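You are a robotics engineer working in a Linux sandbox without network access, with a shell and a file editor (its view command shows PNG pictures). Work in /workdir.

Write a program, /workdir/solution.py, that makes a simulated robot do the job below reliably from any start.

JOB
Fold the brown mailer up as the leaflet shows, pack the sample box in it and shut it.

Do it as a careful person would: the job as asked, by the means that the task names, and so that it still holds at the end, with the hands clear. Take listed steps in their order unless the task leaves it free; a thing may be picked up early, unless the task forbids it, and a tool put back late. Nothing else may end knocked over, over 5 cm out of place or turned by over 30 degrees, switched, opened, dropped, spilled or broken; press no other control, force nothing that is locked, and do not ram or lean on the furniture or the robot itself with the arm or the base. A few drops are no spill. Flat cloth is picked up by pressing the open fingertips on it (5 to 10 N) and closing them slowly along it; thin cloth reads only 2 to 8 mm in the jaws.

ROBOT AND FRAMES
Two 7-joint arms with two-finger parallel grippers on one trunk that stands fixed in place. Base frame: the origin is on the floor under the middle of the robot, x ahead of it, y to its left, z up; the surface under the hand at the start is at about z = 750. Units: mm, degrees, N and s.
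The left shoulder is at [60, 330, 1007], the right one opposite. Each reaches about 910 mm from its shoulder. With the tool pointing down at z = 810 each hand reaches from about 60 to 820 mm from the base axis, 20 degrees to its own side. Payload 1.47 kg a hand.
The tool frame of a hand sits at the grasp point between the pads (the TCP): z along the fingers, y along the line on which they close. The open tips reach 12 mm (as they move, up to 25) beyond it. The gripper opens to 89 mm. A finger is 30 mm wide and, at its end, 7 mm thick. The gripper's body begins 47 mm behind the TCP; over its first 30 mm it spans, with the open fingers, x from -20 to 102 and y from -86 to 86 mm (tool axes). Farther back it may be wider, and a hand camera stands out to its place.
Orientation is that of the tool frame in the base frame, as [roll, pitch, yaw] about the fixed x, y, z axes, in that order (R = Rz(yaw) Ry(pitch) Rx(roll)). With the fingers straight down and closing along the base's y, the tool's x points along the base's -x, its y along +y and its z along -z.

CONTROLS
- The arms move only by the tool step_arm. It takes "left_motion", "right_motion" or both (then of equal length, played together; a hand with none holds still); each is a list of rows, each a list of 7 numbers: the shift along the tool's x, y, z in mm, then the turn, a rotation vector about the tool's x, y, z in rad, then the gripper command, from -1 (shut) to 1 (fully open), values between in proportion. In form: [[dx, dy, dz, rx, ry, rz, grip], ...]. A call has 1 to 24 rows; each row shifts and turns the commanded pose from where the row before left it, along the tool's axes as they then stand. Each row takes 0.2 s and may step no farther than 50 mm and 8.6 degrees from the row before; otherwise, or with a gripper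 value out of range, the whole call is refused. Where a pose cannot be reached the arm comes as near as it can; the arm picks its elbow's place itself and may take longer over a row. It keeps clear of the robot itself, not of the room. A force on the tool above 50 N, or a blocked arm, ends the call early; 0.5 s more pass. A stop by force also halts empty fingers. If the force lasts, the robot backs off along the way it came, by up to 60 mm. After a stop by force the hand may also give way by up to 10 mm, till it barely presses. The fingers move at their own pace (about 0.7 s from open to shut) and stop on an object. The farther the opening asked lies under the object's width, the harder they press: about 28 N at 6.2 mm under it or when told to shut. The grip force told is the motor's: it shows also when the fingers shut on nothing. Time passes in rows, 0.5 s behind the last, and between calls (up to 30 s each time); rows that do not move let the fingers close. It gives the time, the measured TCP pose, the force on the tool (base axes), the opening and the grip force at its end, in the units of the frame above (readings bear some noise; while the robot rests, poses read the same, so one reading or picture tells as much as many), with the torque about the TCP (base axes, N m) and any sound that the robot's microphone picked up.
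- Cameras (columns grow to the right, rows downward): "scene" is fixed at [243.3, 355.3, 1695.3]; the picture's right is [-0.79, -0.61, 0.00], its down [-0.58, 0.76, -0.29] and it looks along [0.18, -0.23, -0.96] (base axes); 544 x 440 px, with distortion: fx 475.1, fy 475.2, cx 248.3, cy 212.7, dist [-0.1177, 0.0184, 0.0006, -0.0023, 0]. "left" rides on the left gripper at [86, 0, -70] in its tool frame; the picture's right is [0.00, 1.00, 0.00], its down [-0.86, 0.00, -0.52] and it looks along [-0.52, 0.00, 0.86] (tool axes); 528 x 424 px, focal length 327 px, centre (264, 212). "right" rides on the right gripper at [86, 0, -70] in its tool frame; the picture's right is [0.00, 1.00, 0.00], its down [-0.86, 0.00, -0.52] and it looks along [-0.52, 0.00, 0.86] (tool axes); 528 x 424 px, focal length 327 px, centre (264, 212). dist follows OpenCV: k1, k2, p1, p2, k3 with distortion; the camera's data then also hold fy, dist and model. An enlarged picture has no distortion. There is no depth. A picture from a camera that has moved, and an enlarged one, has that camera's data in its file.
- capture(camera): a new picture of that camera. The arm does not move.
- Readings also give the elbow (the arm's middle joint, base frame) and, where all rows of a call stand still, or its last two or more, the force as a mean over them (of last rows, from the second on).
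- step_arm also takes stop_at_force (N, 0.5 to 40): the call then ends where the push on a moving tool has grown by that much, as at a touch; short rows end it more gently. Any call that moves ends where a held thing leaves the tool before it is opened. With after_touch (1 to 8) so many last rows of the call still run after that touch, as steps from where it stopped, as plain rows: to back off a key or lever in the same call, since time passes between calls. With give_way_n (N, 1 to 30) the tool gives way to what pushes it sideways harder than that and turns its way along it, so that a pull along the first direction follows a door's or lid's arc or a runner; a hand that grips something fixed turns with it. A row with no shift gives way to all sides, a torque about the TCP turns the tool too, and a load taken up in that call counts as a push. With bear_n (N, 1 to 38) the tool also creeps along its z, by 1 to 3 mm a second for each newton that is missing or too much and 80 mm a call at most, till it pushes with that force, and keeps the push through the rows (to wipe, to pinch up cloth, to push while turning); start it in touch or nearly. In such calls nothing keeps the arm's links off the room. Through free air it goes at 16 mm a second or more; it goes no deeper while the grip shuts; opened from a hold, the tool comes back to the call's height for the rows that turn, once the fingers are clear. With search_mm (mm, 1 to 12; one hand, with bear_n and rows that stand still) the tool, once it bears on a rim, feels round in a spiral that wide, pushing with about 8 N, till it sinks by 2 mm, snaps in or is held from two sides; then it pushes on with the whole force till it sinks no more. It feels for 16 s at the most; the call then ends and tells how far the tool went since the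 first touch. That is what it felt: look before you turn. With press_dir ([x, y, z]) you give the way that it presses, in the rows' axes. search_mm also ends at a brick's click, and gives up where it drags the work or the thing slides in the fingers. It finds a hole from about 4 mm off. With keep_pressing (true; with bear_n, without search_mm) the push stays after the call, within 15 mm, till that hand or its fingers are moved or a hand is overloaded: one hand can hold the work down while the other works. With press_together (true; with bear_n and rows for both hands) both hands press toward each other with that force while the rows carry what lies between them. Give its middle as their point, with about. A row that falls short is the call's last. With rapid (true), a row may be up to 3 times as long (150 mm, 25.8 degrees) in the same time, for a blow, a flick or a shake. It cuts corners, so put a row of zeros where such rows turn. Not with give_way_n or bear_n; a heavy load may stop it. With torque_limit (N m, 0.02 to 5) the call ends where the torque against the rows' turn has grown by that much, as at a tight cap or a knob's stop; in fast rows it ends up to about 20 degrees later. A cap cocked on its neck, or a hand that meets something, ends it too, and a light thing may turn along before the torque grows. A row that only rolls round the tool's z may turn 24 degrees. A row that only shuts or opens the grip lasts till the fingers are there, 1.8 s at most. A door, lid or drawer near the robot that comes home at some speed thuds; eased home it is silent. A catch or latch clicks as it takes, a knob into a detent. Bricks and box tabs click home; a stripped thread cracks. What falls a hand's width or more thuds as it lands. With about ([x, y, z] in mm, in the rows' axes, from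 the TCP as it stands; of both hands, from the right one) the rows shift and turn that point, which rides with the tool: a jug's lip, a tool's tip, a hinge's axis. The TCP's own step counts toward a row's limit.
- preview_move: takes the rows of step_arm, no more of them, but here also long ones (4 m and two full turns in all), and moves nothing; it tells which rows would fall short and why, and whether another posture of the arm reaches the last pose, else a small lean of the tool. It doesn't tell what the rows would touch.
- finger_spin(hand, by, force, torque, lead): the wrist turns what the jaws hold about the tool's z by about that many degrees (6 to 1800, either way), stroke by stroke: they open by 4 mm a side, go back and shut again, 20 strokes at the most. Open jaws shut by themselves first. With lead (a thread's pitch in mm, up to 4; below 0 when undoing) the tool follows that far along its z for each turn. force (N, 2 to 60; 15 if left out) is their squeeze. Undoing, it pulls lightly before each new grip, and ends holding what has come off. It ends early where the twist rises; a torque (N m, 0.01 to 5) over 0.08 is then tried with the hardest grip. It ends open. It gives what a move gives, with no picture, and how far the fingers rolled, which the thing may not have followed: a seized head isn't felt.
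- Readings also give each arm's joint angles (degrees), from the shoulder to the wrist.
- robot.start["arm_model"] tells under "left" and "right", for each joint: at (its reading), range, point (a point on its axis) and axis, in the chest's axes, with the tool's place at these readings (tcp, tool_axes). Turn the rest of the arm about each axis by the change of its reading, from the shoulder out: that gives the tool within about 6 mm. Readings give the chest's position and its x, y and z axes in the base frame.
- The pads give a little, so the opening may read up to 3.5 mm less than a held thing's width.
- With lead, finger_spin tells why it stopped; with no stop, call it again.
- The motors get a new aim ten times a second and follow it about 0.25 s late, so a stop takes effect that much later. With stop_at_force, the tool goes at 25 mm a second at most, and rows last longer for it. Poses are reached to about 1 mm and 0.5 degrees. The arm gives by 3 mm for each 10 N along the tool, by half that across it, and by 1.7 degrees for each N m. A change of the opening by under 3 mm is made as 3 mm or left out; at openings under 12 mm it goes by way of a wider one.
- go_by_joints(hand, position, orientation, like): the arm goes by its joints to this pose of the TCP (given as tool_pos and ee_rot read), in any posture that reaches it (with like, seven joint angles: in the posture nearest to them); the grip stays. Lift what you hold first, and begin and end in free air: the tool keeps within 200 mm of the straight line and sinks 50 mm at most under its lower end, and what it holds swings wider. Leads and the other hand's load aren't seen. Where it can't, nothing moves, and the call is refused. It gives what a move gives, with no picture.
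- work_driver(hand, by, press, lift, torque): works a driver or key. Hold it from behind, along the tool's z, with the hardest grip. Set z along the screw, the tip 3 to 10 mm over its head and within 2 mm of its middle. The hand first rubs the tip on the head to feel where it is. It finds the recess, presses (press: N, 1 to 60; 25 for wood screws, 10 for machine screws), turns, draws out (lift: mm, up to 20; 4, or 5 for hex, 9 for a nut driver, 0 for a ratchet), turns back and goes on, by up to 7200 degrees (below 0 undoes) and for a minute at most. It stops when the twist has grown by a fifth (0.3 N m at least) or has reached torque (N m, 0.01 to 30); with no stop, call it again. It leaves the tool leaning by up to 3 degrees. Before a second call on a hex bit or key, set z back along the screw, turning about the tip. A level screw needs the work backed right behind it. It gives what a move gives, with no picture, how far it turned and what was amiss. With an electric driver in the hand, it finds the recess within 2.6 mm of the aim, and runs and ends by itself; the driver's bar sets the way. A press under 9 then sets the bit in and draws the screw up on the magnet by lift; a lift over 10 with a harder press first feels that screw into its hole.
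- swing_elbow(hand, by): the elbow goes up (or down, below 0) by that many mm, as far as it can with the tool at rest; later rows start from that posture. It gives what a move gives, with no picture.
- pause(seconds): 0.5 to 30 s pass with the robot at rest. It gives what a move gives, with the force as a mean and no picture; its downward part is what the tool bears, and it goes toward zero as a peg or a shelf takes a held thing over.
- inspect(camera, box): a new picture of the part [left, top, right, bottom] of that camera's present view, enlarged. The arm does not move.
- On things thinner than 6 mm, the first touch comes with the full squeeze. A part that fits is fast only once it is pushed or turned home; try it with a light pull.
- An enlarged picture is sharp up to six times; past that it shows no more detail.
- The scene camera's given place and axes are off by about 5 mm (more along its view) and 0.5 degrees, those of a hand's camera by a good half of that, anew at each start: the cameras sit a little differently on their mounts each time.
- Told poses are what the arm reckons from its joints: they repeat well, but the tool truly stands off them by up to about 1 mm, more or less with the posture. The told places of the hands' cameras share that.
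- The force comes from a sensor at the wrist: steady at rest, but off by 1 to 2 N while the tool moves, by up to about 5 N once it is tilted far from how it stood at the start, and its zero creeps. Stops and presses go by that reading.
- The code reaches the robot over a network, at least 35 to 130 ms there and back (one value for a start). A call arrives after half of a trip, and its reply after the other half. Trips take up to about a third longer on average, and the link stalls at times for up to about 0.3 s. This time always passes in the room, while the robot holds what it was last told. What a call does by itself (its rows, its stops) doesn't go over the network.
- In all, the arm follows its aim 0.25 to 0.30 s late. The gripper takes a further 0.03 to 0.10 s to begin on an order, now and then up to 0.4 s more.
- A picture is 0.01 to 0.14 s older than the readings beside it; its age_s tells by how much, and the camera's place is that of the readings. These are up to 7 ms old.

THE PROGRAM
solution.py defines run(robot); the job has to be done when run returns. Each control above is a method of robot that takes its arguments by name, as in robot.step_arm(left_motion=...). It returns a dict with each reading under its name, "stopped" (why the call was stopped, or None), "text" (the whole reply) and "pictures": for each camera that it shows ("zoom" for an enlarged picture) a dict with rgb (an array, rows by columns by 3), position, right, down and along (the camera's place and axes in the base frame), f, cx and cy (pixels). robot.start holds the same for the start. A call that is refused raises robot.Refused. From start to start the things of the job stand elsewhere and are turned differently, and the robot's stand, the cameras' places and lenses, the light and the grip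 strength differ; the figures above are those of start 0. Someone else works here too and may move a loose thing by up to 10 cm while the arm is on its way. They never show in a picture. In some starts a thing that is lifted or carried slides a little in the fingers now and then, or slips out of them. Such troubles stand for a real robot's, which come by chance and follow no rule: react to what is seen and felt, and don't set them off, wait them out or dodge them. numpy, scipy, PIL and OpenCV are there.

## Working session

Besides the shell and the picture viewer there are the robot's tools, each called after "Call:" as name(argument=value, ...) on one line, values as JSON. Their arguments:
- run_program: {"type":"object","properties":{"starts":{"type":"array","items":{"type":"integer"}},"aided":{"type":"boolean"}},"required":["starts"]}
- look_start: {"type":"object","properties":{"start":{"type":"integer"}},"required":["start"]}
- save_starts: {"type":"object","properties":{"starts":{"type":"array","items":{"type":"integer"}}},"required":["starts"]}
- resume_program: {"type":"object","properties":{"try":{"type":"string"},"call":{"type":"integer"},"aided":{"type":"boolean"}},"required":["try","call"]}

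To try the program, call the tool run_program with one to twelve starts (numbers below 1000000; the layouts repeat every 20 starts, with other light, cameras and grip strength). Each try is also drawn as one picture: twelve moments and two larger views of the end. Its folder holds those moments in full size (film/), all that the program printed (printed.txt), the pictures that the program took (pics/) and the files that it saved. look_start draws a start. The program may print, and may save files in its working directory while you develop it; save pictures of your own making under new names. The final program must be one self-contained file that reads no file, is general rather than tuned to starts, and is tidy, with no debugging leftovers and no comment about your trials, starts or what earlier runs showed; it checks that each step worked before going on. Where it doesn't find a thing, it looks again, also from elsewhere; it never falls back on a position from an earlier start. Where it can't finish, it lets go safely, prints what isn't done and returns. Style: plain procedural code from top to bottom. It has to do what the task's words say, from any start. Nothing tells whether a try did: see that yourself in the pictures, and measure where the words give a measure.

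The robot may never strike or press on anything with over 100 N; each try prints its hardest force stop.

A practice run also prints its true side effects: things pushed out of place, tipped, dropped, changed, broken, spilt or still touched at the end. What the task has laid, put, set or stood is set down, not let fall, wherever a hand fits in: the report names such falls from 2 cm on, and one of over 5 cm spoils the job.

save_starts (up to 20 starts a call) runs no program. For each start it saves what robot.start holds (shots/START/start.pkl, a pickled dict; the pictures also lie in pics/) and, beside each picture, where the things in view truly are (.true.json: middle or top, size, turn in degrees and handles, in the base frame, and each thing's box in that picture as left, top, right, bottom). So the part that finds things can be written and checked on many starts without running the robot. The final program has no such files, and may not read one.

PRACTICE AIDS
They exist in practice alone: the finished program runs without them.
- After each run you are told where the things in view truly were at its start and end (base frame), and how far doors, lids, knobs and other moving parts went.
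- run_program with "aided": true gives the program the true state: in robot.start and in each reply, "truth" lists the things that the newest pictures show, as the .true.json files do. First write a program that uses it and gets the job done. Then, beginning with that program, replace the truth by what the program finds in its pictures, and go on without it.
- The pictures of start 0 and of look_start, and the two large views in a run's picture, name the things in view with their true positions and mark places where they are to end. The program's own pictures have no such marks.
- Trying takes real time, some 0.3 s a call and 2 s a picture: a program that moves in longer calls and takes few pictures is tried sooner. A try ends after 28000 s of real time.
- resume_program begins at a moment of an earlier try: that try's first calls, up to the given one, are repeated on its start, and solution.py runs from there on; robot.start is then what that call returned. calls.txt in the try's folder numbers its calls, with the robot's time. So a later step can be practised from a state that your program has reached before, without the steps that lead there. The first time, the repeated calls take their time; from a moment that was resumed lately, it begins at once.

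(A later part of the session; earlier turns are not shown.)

```bash
cd /workdir; ls; wc -l src/* dev/aid.py; cat dev/mk
```

```text
__pycache__
bak
dev
pics
runs
shots
solution.py
src
start0
tab.py
  340 src/a_core.py
  267 src/b_see.py
  164 src/b_tplace.py
  235 src/c_fold.py
   95 src/d_lid.py
   41 src/e_main.py
   58 dev/aid.py
 1200 total
#!/bin/bash
# usage: dev/mk < body-of-run   (builds a dev solution.py)
cd /workdir; { cat src/a_core.py src/b_*.py src/c_*.py src/d_*.py src/e_*.py 2>/dev/null; cat dev/aid.py; echo "def run(r):"; echo "    begin(r)"; echo "    try:"; sed 's/^/        /'; echo "    except Trouble as e: log('TROUBLE',e); trace('end')"; } > solution.py; python -m py_compile solution.py
```

```bash
cd /workdir; cat src/a_core.py
```

```text
import re

import cv2
import numpy as np
from scipy.optimize import least_squares
from scipy.spatial.transform import Rotation

HAND = {1: "left", -1: "right"}
CARD = 2.8
robot = None
arm_model = {}
last = {}      # the newest readings
aim = {}       # side -> commanded (position, rotation, opening)
holding = {}   # side -> (force at rest, force to press with), while that hand holds the mailer down
locked = set() # the sides whose tabs have clicked home
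sounds = []    # all that the microphone has picked up
mailer = {}    # the middle of its base (x, y, z), its yaw, the angle of each crease, and each hand camera's six errors


class Trouble(Exception):
    """A step that did not work."""


# ---------------------------------------------------------------- geometry

def vec(*values):
    return np.array(values, float)


def unit(v):
    return v / np.linalg.norm(v)


def cos(degrees):
    return np.cos(np.radians(degrees))


def sin(degrees):
    return np.sin(np.radians(degrees))


def turn(axis, degrees):
    return Rotation.from_euler(axis, degrees, degrees=True).as_matrix()


def wrap(degrees):
    return (degrees + 180) % 360 - 180


def tip(opening):
    """How far the fingertips stand beyond the TCP."""
    return np.sqrt(55 ** 2 - (opening / 2 - 8.9) ** 2) - 30.04


def leaning(forward, left, camera=180):
    """A tool that points down, its body leaning by these angles, its camera at this bearing."""
    z = -unit(vec(sin(forward) / cos(forward), sin(left) / cos(left), 1))
    x = vec(cos(camera), sin(camera), 0)
    x = unit(x - z * (x @ z))
    return np.column_stack([x, np.cross(z, x), z])


def placed(point, rotation, opening, x=0.0, y=0.0):
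    """The waypoint that brings the spot (x, y) of the fingertips' plane to a point of the base frame."""
    return point - rotation @ vec(x, y, tip(opening)), rotation, opening


def origin():
    return vec(mailer["x"], mailer["y"], mailer["z"])


def on_mailer(point, rotation, opening, x=0.0, y=0.0):
    """As placed, with point and rotation in the mailer's frame."""
    frame = turn("z", mailer["yaw"])
    return placed(origin() + frame @ np.asarray(point, float), frame @ rotation, opening, x, y)


def in_mailer(point):
    return turn("z", mailer["yaw"]).T @ (point - origin())


# ---------------------------------------------------------------- moving

def noted(reply):
    if "left_tool_pos" in reply:
        last.clear()
        last.update(reply)
    sounds.extend(re.findall(r"\w+", " ".join(re.findall(r"heard: (.*)", reply.get("text", "")))))
    return reply


def measured(side):
    hand = HAND[side]
    return vec(*last[hand + "_tool_pos"]), Rotation.from_euler("xyz", last[hand + "_ee_rot"], degrees=True).as_matrix()


def fingertip(side, x=0.0, y=0.0):
    position, rotation = measured(side)
    return position + rotation @ vec(x, y, tip(aim[side][2]))


def force(side):
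    return vec(*last.get(HAND[side] + "_mean force", last[HAND[side] + "_wrist_force"]))


def width(side):
    return last[HAND[side] + "_width"]


def resync(side):
    aim[side] = (*measured(side), aim[side][2])


def wait(seconds):
    for _ in range(int(np.ceil(seconds / 30))):
        noted(robot.pause(seconds=min(seconds, 30)))


def split(start, waypoints, mm, degrees):
    """Poses, one for each row, that lead through the waypoints."""
    poses = []
    for end in waypoints:
        swing = Rotation.from_matrix(start[1].T @ end[1]).as_rotvec()
        count = int(np.ceil(max(np.linalg.norm(end[0] - start[0]) / mm, np.degrees(np.linalg.norm(swing)) / degrees, 1) - 1e-6))
        for part in np.arange(1, count + 1) / count:
            poses.append((start[0] + part * (end[0] - start[0]),
                          start[1] @ Rotation.from_rotvec(part * swing).as_matrix(),
                          start[2] + part * (end[2] - start[2])))
        start = end
    return poses


def rows(start, poses):
    result = []
    for pose in poses:
        shift = start[1].T @ (pose[0] - start[0])
        swing = Rotation.from_matrix(start[1].T @ pose[1]).as_rotvec()
        result.append([float(value) for value in (*shift, *swing, np.clip(pose[2] / 44.35 - 1, -1, 1))])
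        start = pose
    return result


def go(side, *waypoints, mm=30, degrees=8, rest=0, **options):
    """Move one hand through the waypoints. Tells whether it stopped at the force that the options ask for."""
    poses = split(aim[side], waypoints, mm, degrees)
    poses += poses[-1:] * rest
    while poses:
        reply = noted(robot.step_arm(**{HAND[side] + "_motion": rows(aim[side], poses[:24])}, **options))
        stopped = reply["stopped"]
        if not stopped and "out of reach" not in reply["text"]:
            aim[side] = poses[:24][-1]
            poses = poses[24:]
            continue
        row = re.search(r"row (\d+)", stopped or reply["text"])
        done = min(int(row.group(1)), len(poses)) if row else 1
        aim[side] = (*measured(side), poses[done - 1][2])
        trace("stop", stopped or [l for l in reply["text"].split("\n") if "out of reach" in l])
        if not stopped:
            raise Trouble(f"the {HAND[side]} hand cannot reach its pose")
        if "as much as was asked" not in stopped and "left the tool" not in stopped:
            raise Trouble(f"the {HAND[side]} hand ran into something")
        if -side in holding:    # any stop makes the other hand give way
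            wait(1)
            press(-side)
        if "as much as was asked" in stopped:
            return True
        poses = split(aim[side], poses[done:done + 1], mm, degrees) + poses[done + 1:]
    return False


def go_together(poses, **options):
    """Move the hands through their poses, one for each row."""
    for first in range(0, max(map(len, poses.values())), 24):
        reply = noted(robot.step_arm(**{HAND[side] + "_motion": rows(aim[side], poses[side][first:first + 24]) for side in poses}, **options))
        if reply["stopped"] or "out of reach" in reply["text"]:
            trace("stop", reply["stopped"] or [l for l in reply["text"].split("\n") if "out of reach" in l])
            for side in poses:
                resync(side)
            raise Trouble("the hands cannot move together")
        aim.update({side: poses[side][first:first + 24][-1] for side in poses})


def shifted(side, shift, opening=None):
    position, rotation, now = aim[side]
    return position + np.asarray(shift, float), rotation, now if opening is None else opening


def insist(side, waypoint):
    """Go to a waypoint against a springy load, making up for what the arm gives."""
    at_rest = force(side)
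    go(side, waypoint, mm=6, rest=2)
    for _ in range(4):
        missing = waypoint[0] - measured(side)[0]
        if np.linalg.norm(missing) < 1 or np.linalg.norm(force(side) - at_rest) > 20:
            return
        go(side, shifted(side, missing), mm=3, rest=2)


def set_opening(side, opening):
    go(side, shifted(side, (0, 0, 0), opening), rest=3)


def kinematics(side, joints):
    """The tool's position and rotation at these joint angles, and how they change with each angle."""
    model = arm_model[HAND[side]]
    shift, rotation, points, axes = vec(*last["chest position"]), np.array(last["chest axes"]).T, [], []
    for point, axis, change in zip(np.array(model["point"]), np.array(model["axis"]), np.radians(joints - model["at"])):
        points.append(shift + rotation @ point)
        axes.append(rotation @ axis)
        step = cv2.Rodrigues(axis * change)[0]
        shift, rotation = shift + rotation @ (point - step @ point), rotation @ step
    position = shift + rotation @ model["tcp"]
    rates = np.hstack([np.cross(axes, position - points) / 1000, axes]).T
    return position, rotation @ np.array(model["tool_axes"]).T, rates


def solve(side, joints, pose, tries):
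    """The joint angles next to the given ones that reach a pose, or None."""
    for _ in range(tries):
        position, rotation, rates = kinematics(side, joints)
        error = np.r_[(pose[0] - position) / 1000, Rotation.from_matrix(pose[1] @ rotation.T).as_rotvec()]
        if np.abs(error).max() < 1e-3:
            return joints
        step = np.degrees(rates.T @ np.linalg.solve(rates @ rates.T + 1e-4 * np.eye(6), error))
        joints = joints + step * min(1, 20 / np.abs(step).max())
    return None


def posture_for(side, path):
    """The cost and the joint angles of the posture from which the arm follows a path most easily."""
    low, high = np.array(arm_model[HAND[side]]["range"]).T
    poses = split(path[0], path[1:], 40, 10)
    best = np.inf, None
    bearing = np.degrees(np.arctan2(330 - side * path[0][0][1], path[0][0][0]))
    for swivel in (0, 20, 40, 60, 80, 100):
        first = solve(side, vec(bearing + swivel, -15 - swivel / 2, -swivel, 120, -swivel / 2, 70, -90), path[0], 60)
        if first is None:
            continue
        first[6] = wrap(first[6])
        track = [first]
        for pose in poses:
            track.append(solve(side, track[-1], pose, 8))
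            if track[-1] is None:
                break
        else:
            margin = min((track - low).min(), (high - track).min())
            cost = 3 * max(20 - margin, 0) + 0.1 * np.abs(np.diff(track, axis=0)).sum() + 0.2 * abs(swivel - 40)
            if margin > 0 and cost < best[0]:
                best = cost, first
    return best


def overhead(side, waypoint):
    """The same pose, higher than anything of the job, and drawn in where the arm would be at full stretch."""
    position, rotation, opening = waypoint
    stretch = (position - 300 * rotation[:, 2])[:2] - vec(60, 330 * side)
    drawn_in = position[:2] - unit(stretch) * max(np.linalg.norm(stretch) - 630, 0)
    return vec(*drawn_in, max(position[2], mailer["z"] + 285)), rotation, opening


def travel(side, *path):
    """Go by the joints, high above the table, to the start of a path, in a posture that suits all of the path."""
    position, rotation, opening = overhead(side, path[0])
    _, posture = posture_for(side, [overhead(side, path[0]), *path])
    if posture is None:
        raise Trouble(f"the {HAND[side]} hand cannot reach its work")
    if aim[side][0][2] < position[2] - 5:
        go(side, overhead(side, aim[side]), mm=45)
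    angles = Rotation.from_matrix(rotation).as_euler("xyz", degrees=True)
    if np.linalg.norm(position - aim[side][0]) > 1 or not np.allclose(rotation, aim[side][1], atol=0.01):
        try:
            noted(robot.go_by_joints(hand=HAND[side], position=position.tolist(), orientation=angles.tolist(), like=posture.tolist()))
        except robot.Refused as refusal:
            raise Trouble(f"the {HAND[side]} hand finds no way to its work: {refusal}")
    aim[side] = position, rotation, aim[side][2]
    if opening != aim[side][2]:
        set_opening(side, opening)


def drawn_back(waypoint, back=0, up=0):
    position, rotation, opening = waypoint
    return position - back * rotation[:, 2] + vec(0, 0, up), rotation, opening


def approach(side, path, back=0, up=0):
    """Come to the start of a path from this far back along the fingers, or from above, feeling for anything in the way."""
    travel(side, drawn_back(path[0], back, up), *path)
    go(side, drawn_back(path[0], back, up))
    if go(side, path[0], mm=5, rest=2, stop_at_force=7):
        raise Trouble(f"something is in the way of the {HAND[side]} hand")


def touch_down(side, depth=10):
    """Lower the hand till it feels the surface."""
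    if not go(side, shifted(side, (0, 0, -depth)), mm=0.5, stop_at_force=3):
        raise Trouble(f"the {HAND[side]} hand finds no surface under it")


def press(side):
    """Bring a holding hand to its force."""
    at_rest, wanted = holding[side]
    for _ in range(12):
        felt = force(side) - at_rest
        step = (felt - vec(0, 0, wanted)) / vec(2.2, 2.2, 3.6)
        if np.abs(step).max() < 1.1 and felt[2] > 0.75 * wanted:
            return
        touching = felt[2] > 1.5
        go(side, shifted(side, step if touching else (0, 0, step[2])), mm=2 if touching else 0.8, rest=2)
    raise Trouble(f"the {HAND[side]} hand cannot hold the mailer down")


def hold(side, u, v, forward, outward, newtons=26, height=CARD, opening=0):
    """Hold the mailer down with the fingertips' lowest corner."""
    rotation = leaning(forward, side * outward)
    across = -opening / 2 if opening else 7 * side
    approach(side, [on_mailer((u, v, height + 3), rotation, opening, 15 * np.sign(-forward), across)], up=60)
    holding[side] = force(side), newtons
    press(side)


def let_go(side):
    holding.pop(side, None)
    go(side, shifted(side, (0, 0, 12)), mm=4)
    go(side, shifted(side, (0, 0, 100)))


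def recover(trouble):
    """Tell what went wrong and draw the hands back, the working one first."""
    print("Trouble:", trouble)
    trace("recover", trouble)
    for side in sorted(HAND, key=lambda side: side in holding):
        holding.pop(side, None)
        if aim[side][0][2] < mailer["z"] + 250:
            try:
                if last[HAND[side] + "_gripper_force"] > 5 and width(side) > 2:
                    set_opening(side, min(width(side) + 15, 88))
                go(side, shifted(side, -25 * aim[side][1][:, 2]), mm=5)
                go(side, shifted(side, -70 * aim[side][1][:, 2]), mm=15)
            except Trouble as further:
                print("Trouble:", further)
```

```bash
cd /workdir; cat src/b_see.py
```

```text
# ---------------------------------------------------------------- the mailer's shape

def list_panels():
    """name -> (parent, a point of its crease, the axis that it folds up about, the corners of its two faces)."""
    mirrored = lambda outline, side=-1: [(u, side * v) for u, v in outline]
    whole = lambda half: half + mirrored(half)
    ear = [(3.3, 94.5), (3.3, 143.7), (7.3, 147.7), (35.5, 147.7), (49.5, 123), (51, 94.5)]
    panels = {"base": (None, (0, 0), (0, 0), whole([(-56.5, 98), (56.5, 98)])),
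              "front wall": ("base", (-56.5, 0), (0, 1), whole([(-109.7, 95.5), (-56.5, 95.5)])),
              "back wall": ("base", (56.5, 0), (0, -1), whole([(56.5, 95.5), (110, 95.5)])),
              "lid": ("back wall", (110, 0), (0, -1), whole([(110, 88), (219.5, 88)])),
              "tuck flap": ("lid", (219.5, 0), (0, -1), whole([(219.5, 82.8), (245, 82.8), (260, 76), (266.7, 60)]))}
    for side, hand in HAND.items():
        for name, parent, crease, outline in (
                ("front ear", "front wall", 94.5, [(-56.5 - u, v) for u, v in ear]),
                ("back ear", "back wall", 94.5, [(56.5 + u, v) for u, v in ear]),
                ("outer wall", "base", 98, [(u, v) for u in (-58.2, 58.2) for v in (98, 151.5)]),
                ("wall top", hand + " outer wall", 151.5, [(u, v) for u in (-54.2, 54.2) for v in (151.5, 158)]),
                ("inner wall", hand + " wall top", 158, [(-54, 158), (54, 158), (-51, 209.7), (51, 209.7), (-41, 212.7), (41, 212.7)]),
                ("wing", "lid", 87, [(112.5, 87), (114, 93), (124, 109), (137, 120), (159, 131.3), (198, 131.3), (213, 87)])):
            panels[f"{hand} {name}"] = parent, (0, side * crease), (side, 0), mirrored(outline, side)
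    return {name: (parent, vec(*crease, CARD / 2), vec(*axis, 0), np.array([(u, v, z) for u, v in outline for z in (0, CARD)]))
            for name, (parent, crease, axis, outline) in panels.items()}


PANELS = list_panels()
PANEL_ENDS = np.cumsum([len(panel[3]) for panel in PANELS.values()])


def corners(state):
    """Where the corners of all panels are in the base frame."""
    frames, points = {None: (vec(state["x"], state["y"], state["z"]), turn("z", state["yaw"]))}, []
    for name, (parent, crease, axis, outline) in PANELS.items():
        shift, rotation = frames[parent]
        fold = cv2.Rodrigues(axis * np.radians(state[name]))[0]
        frames[name] = shift + rotation @ (crease - fold @ crease), rotation @ fold
        points.append(frames[name][0] + outline @ frames[name][1].T)
    return np.vstack(points)


# ---------------------------------------------------------------- seeing

def picture(side):
    """A hand camera's picture, its pixels sorted by colour."""
    view = dict(noted(robot.capture(camera=HAND[side]))["pictures"][HAND[side]], side=side)
    return sorted_by_colour(view)


def sorted_by_colour(view):
    red, green, blue = cv2.split(cv2.GaussianBlur(view["rgb"].astype(np.float32), (0, 0), 0.8))
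    total = red + green + blue + 1
    view["warmth"] = red - blue
    view["card"] = (red - blue > 0.095 * total) & (red - blue > 16)
    view["blue"] = (blue - green > 0.07 * total) & (blue - green > 18)
    view["table"] = (green - red > 0.025 * total) & (green - red > 6) & ~view["blue"]
    view["dark"] = (total < 150) & ~view["card"] & ~view["table"] & ~view["blue"]
    view["white"] = ~(view["card"] | view["blue"] | view["table"]) & (total > 400)
    return view


def project(view, points, state):
    """The columns and rows at which a view shows points, allowing for how its camera sits on the mount."""
    error = vec(*[state.get((view["side"], axis), 0) for axis in range(6)])
    axes = np.column_stack([view["right"], view["down"], view["along"]])
    local = ((points - view["position"]) @ axes - error[:3]) @ cv2.Rodrigues(np.radians(error[3:]))[0]
    return local[..., :2] / np.maximum(local[..., 2:], 1) * view["f"] + vec(view["cx"], view["cy"]) - 0.5


def sampled(image, pixels):
    pixels = pixels.astype(np.float32)
    return cv2.remap(image.astype(np.float32), pixels[..., 0], pixels[..., 1], cv2.INTER_LINEAR)


def silhouette(view, pixels):
    """The picture's area that the panels cover, and the numbers of the corners round each panel."""
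    mask, rims = np.zeros(view["card"].shape, np.uint8), []
    for numbers in np.split(np.arange(len(pixels)), PANEL_ENDS[:-1]):
        rims.append(numbers[cv2.convexHull(pixels[numbers].astype(np.float32), returnPoints=False)[:, 0]])
        cv2.fillConvexPoly(mask, np.round(pixels[rims[-1]] * 16).astype(np.int32), 1, shift=4)
    return mask, rims


def overlap(views, state):
    """How many more card pixels than others lie where the mailer would be in this state."""
    points, count = corners(state), 0
    for view in views:
        mask = silhouette(view, project(view, points, state))[0] > 0
        count += 2 * np.count_nonzero(mask & view["card"]) - np.count_nonzero(mask & ~view["dark"])
    return count


def search(views, creases):
    """Roughly match the mailer's place and these creases to the pictures; in doubt keep what is expected."""
    expected = dict(mailer)
    doubt = lambda state: sum(abs(state[name] - expected[name]) for name in creases)
    merit = lambda state: overlap(views, state) - 2 * doubt(state)
    for step in (16, 8, 4):
        for _ in range(12):
            nearby = [{**mailer, key: mailer[key] + sign * size} for key, size in (("x", step), ("y", step), ("yaw", step / 3)) for sign in (-1, 1)]
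            best = max([mailer, *nearby], key=merit)
            if best is mailer:
                break
            mailer.update(best)
        for name in creases:
            angles = range(-48, 130, 8) if step > 4 else mailer[name] + vec(-6, -3, 3, 6)
            mailer.update(max([mailer, *[{**mailer, name: angle} for angle in angles]], key=merit))


def edge_marks(view, reach):
    """Spots on the mailer's expected outline (two corners, the part between them, the normal) and the edges next to them."""
    pixels = project(view, corners(mailer), mailer)
    mask, rims = silhouette(view, pixels)
    spots = [(first, second, part) for rim in rims for first, second in zip(rim, np.roll(rim, -1))
             for length in [np.linalg.norm(pixels[second] - pixels[first])] for part in np.arange(3, min(length, 600) - 2.5, 4) / length]
    first, second, part = [np.array(column) for column in zip(*spots)]
    along = pixels[second] - pixels[first]
    spot = pixels[first] + part[:, None] * along
    normal = along[:, ::-1] * vec(1, -1) / np.linalg.norm(along, axis=1)[:, None]
    offsets = np.arange(-reach, reach + 0.1, 0.25)
    line = spot[:, None] + offsets[:, None] * normal[:, None]
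    beside = lambda image, shift: sampled(image, line + shift * normal[:, None])
    drop = beside(view["warmth"], -1) - beside(view["warmth"], 1)
    drop *= (beside(view["card"], -2.5) > 0.5) & (beside(view["table"] | view["white"], 2.5) > 0.5)
    best = np.argmax(drop * (1 - 0.4 * np.abs(offsets) / reach), axis=1)
    outer = sampled(mask, spot[:, None] + vec(2, 4)[:, None] * normal[:, None]).max(axis=1) < 0.5
    keep = outer & (drop.max(axis=1) > 12) & (np.abs(offsets[best]) < reach)
    return first[keep], second[keep], part[keep, None], normal[keep], line[np.arange(len(best)), best][keep]


def adjust(views, spreads):
    """Fit the values named in spreads to the edges in the pictures. Tells how many edge spots then agree."""
    expected, spread = vec(*[mailer.get(key, 0) for key in spreads]), vec(*spreads.values())

    def errors(values):
        state = {**mailer, **dict(zip(spreads, values))}
        points, result = corners(state), [(values - expected) / spread]
        for view, (first, second, part, normal, edge) in zip(views, marks):
            pixels = project(view, points, state)
            result.append((((1 - part) * pixels[first] + part * pixels[second] - edge) * normal).sum(axis=1))
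        return np.concatenate(result)

    values = expected
    for reach in (12, 8, 5, 3, 3):
        marks = [edge_marks(view, reach) for view in views]
        values = least_squares(errors, values, loss="cauchy", f_scale=reach / 4, max_nfev=8).x
        mailer.update(zip(spreads, values))
    return np.count_nonzero(np.abs(errors(values)[len(values):]) < 1)


MAP = np.stack(np.meshgrid(np.arange(0, 1000, 4.0), np.arange(-800, 800, 4.0), indexing="ij"), axis=-1)


def mapped(views, colour, height=0):
    """Which cells of the map show a colour, on a level above the table."""
    points = np.dstack([MAP, np.full(MAP.shape[:2], mailer["z"] + height)])
    return np.any([sampled(view[colour], project(view, points, mailer)) > 0.5 for view in views], axis=0)


def find_blank(views):
    """Find the flat blank anywhere on the table."""
    evidence = np.where(mapped(views, "table"), -1, mapped(views, "card")).astype(np.float32)
    best = -np.inf, None
    for yaw in range(-180, 180, 4):
        cells = corners({**mailer, "x": 320, "y": 320, "yaw": yaw})[:, 1::-1] / 4
        inside = np.zeros((161, 161), np.float32)
        for outline in np.split(np.round(cells).astype(np.int32), PANEL_ENDS[:-1]):
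            cv2.fillConvexPoly(inside, cv2.convexHull(outline), 1)
        pattern = 2 * inside - cv2.dilate(inside, np.ones((17, 17)))
        match = cv2.filter2D(evidence, -1, pattern / np.abs(pattern).sum(), borderType=cv2.BORDER_CONSTANT)
        if match.max() > best[0]:
            best = match.max(), dict(zip("xy", MAP.reshape(-1, 2)[match.argmax()]), yaw=yaw)
    trace("blank", *best)
    if best[0] < 0.6:
        return False
    mailer.update(best[1])
    return adjust(views, {"x": 10, "y": 10, "yaw": 5}) > 100


def find_sample(views, near=None, floor=0):
    """The middle and the bearing of the blue and white sample box, or None."""
    found = []
    for view in views:
        blue = mapped([view], "blue", floor + 16)
        count, labels = cv2.connectedComponents((blue | mapped([view], "white", floor + 16)).astype(np.uint8))
        for label in range(1, count):
            cells = MAP[labels == label].astype(np.float32)
            if len(cells) < 250 or not 0.05 < blue[labels == label].mean() < 0.85:
                continue
            middle, (length, depth), bearing = cv2.minAreaRect(cells)
            if length < depth:
                length, depth, bearing = depth, length, bearing + 90
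            if 100 < length < 140 and 42 < depth < 80 and (near is None or np.linalg.norm(middle - near) < 150):
                found.append((length + 2 * depth, vec(*middle), bearing))
    trace("samples", found)
    return min(found, key=lambda option: option[0])[1:] if found else None


def looking(eye, target, bearing):
    """The waypoint from which a hand's camera looks at a target, the picture's top toward this bearing."""
    along = unit(target - eye)
    up = vec(cos(bearing), sin(bearing), 0)
    up = unit(up - along * (up @ along))
    x, z = unit(0.86 * up - 0.52 * along), unit(0.52 * up + 0.86 * along)
    rotation = np.column_stack([x, np.cross(z, x), z])
    return eye - rotation @ vec(86, 0, -70), rotation, 88


def survey(attempt=0):
    """Pictures of the whole table; each further attempt is from other places."""
    ahead, aside = ((0, 0), (110, 60), (0, 170))[attempt % 3]
    for side in sorted(HAND, key=lambda side: -side * aim[side][0][1]):
        y = side * (210 + aside)
        travel(side, looking(vec(250 + ahead, y, mailer["z"] + 480), vec(420 + ahead, y, mailer["z"]), 180 + 15 * side))
    wait(0.5)
    return [picture(side) for side in HAND]


def stand_back(side, attempt=0):
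    """Bring a hand to where it is out of the way and sees the mailer."""
    eye = origin() + vec(-130, 230 * side, 380) + attempt * vec(50, 20 * side, 30)
    travel(side, looking(eye, origin() + vec(25, 0, 40), 180 + 20 * side))


def calibrate():
    """Find how the hand cameras sit on their mounts, by looking at the flat blank from several sides."""
    middle, views = origin() + vec(45, 0, 0), []
    stand_back(1)
    stand_back(-1)
    for side in HAND:
        for eye, bearing in ((vec(0, 230 * side, 390), 90 * side), (vec(-30, 40 * side, 430), -90 * side)):
            travel(side, looking(middle + eye, middle, bearing))
            wait(0.5)
            views.append(picture(side))
        stand_back(side)
        wait(0.5)
        views.append(picture(side))
    mounts = {(side, axis): 3 if axis < 3 else 0.4 for side in HAND for axis in range(6)}
    keep(views)
    if adjust(views, {"x": 10, "y": 10, "yaw": 5, **mounts}) < 400:
        raise Trouble("the pictures of the blank do not agree")
    adjust(views[2::3], mounts)
    trace("calibrated", vec(*[mailer[key] for key in mounts]))


def fit(views, creases):
    search(views, creases)
    return adjust(views, {"x": 10, "y": 10, "yaw": 5, **dict.fromkeys(creases, 10)})


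def look(expected):
    """Find anew the mailer's place and some of its creases, given the angles that these should have now."""
    before = {**mailer, **expected}
    for attempt in range(3):
        for side in HAND:
            stand_back(side, attempt)
        wait(0.5)
        views = [picture(side) for side in HAND]
        keep(views, expected)
        mailer.update(before)
        count = fit(views, expected)
        compare(count)
        if count > 80:
            return views
        mailer.update(before)
    raise Trouble("the mailer is not to be seen")
```

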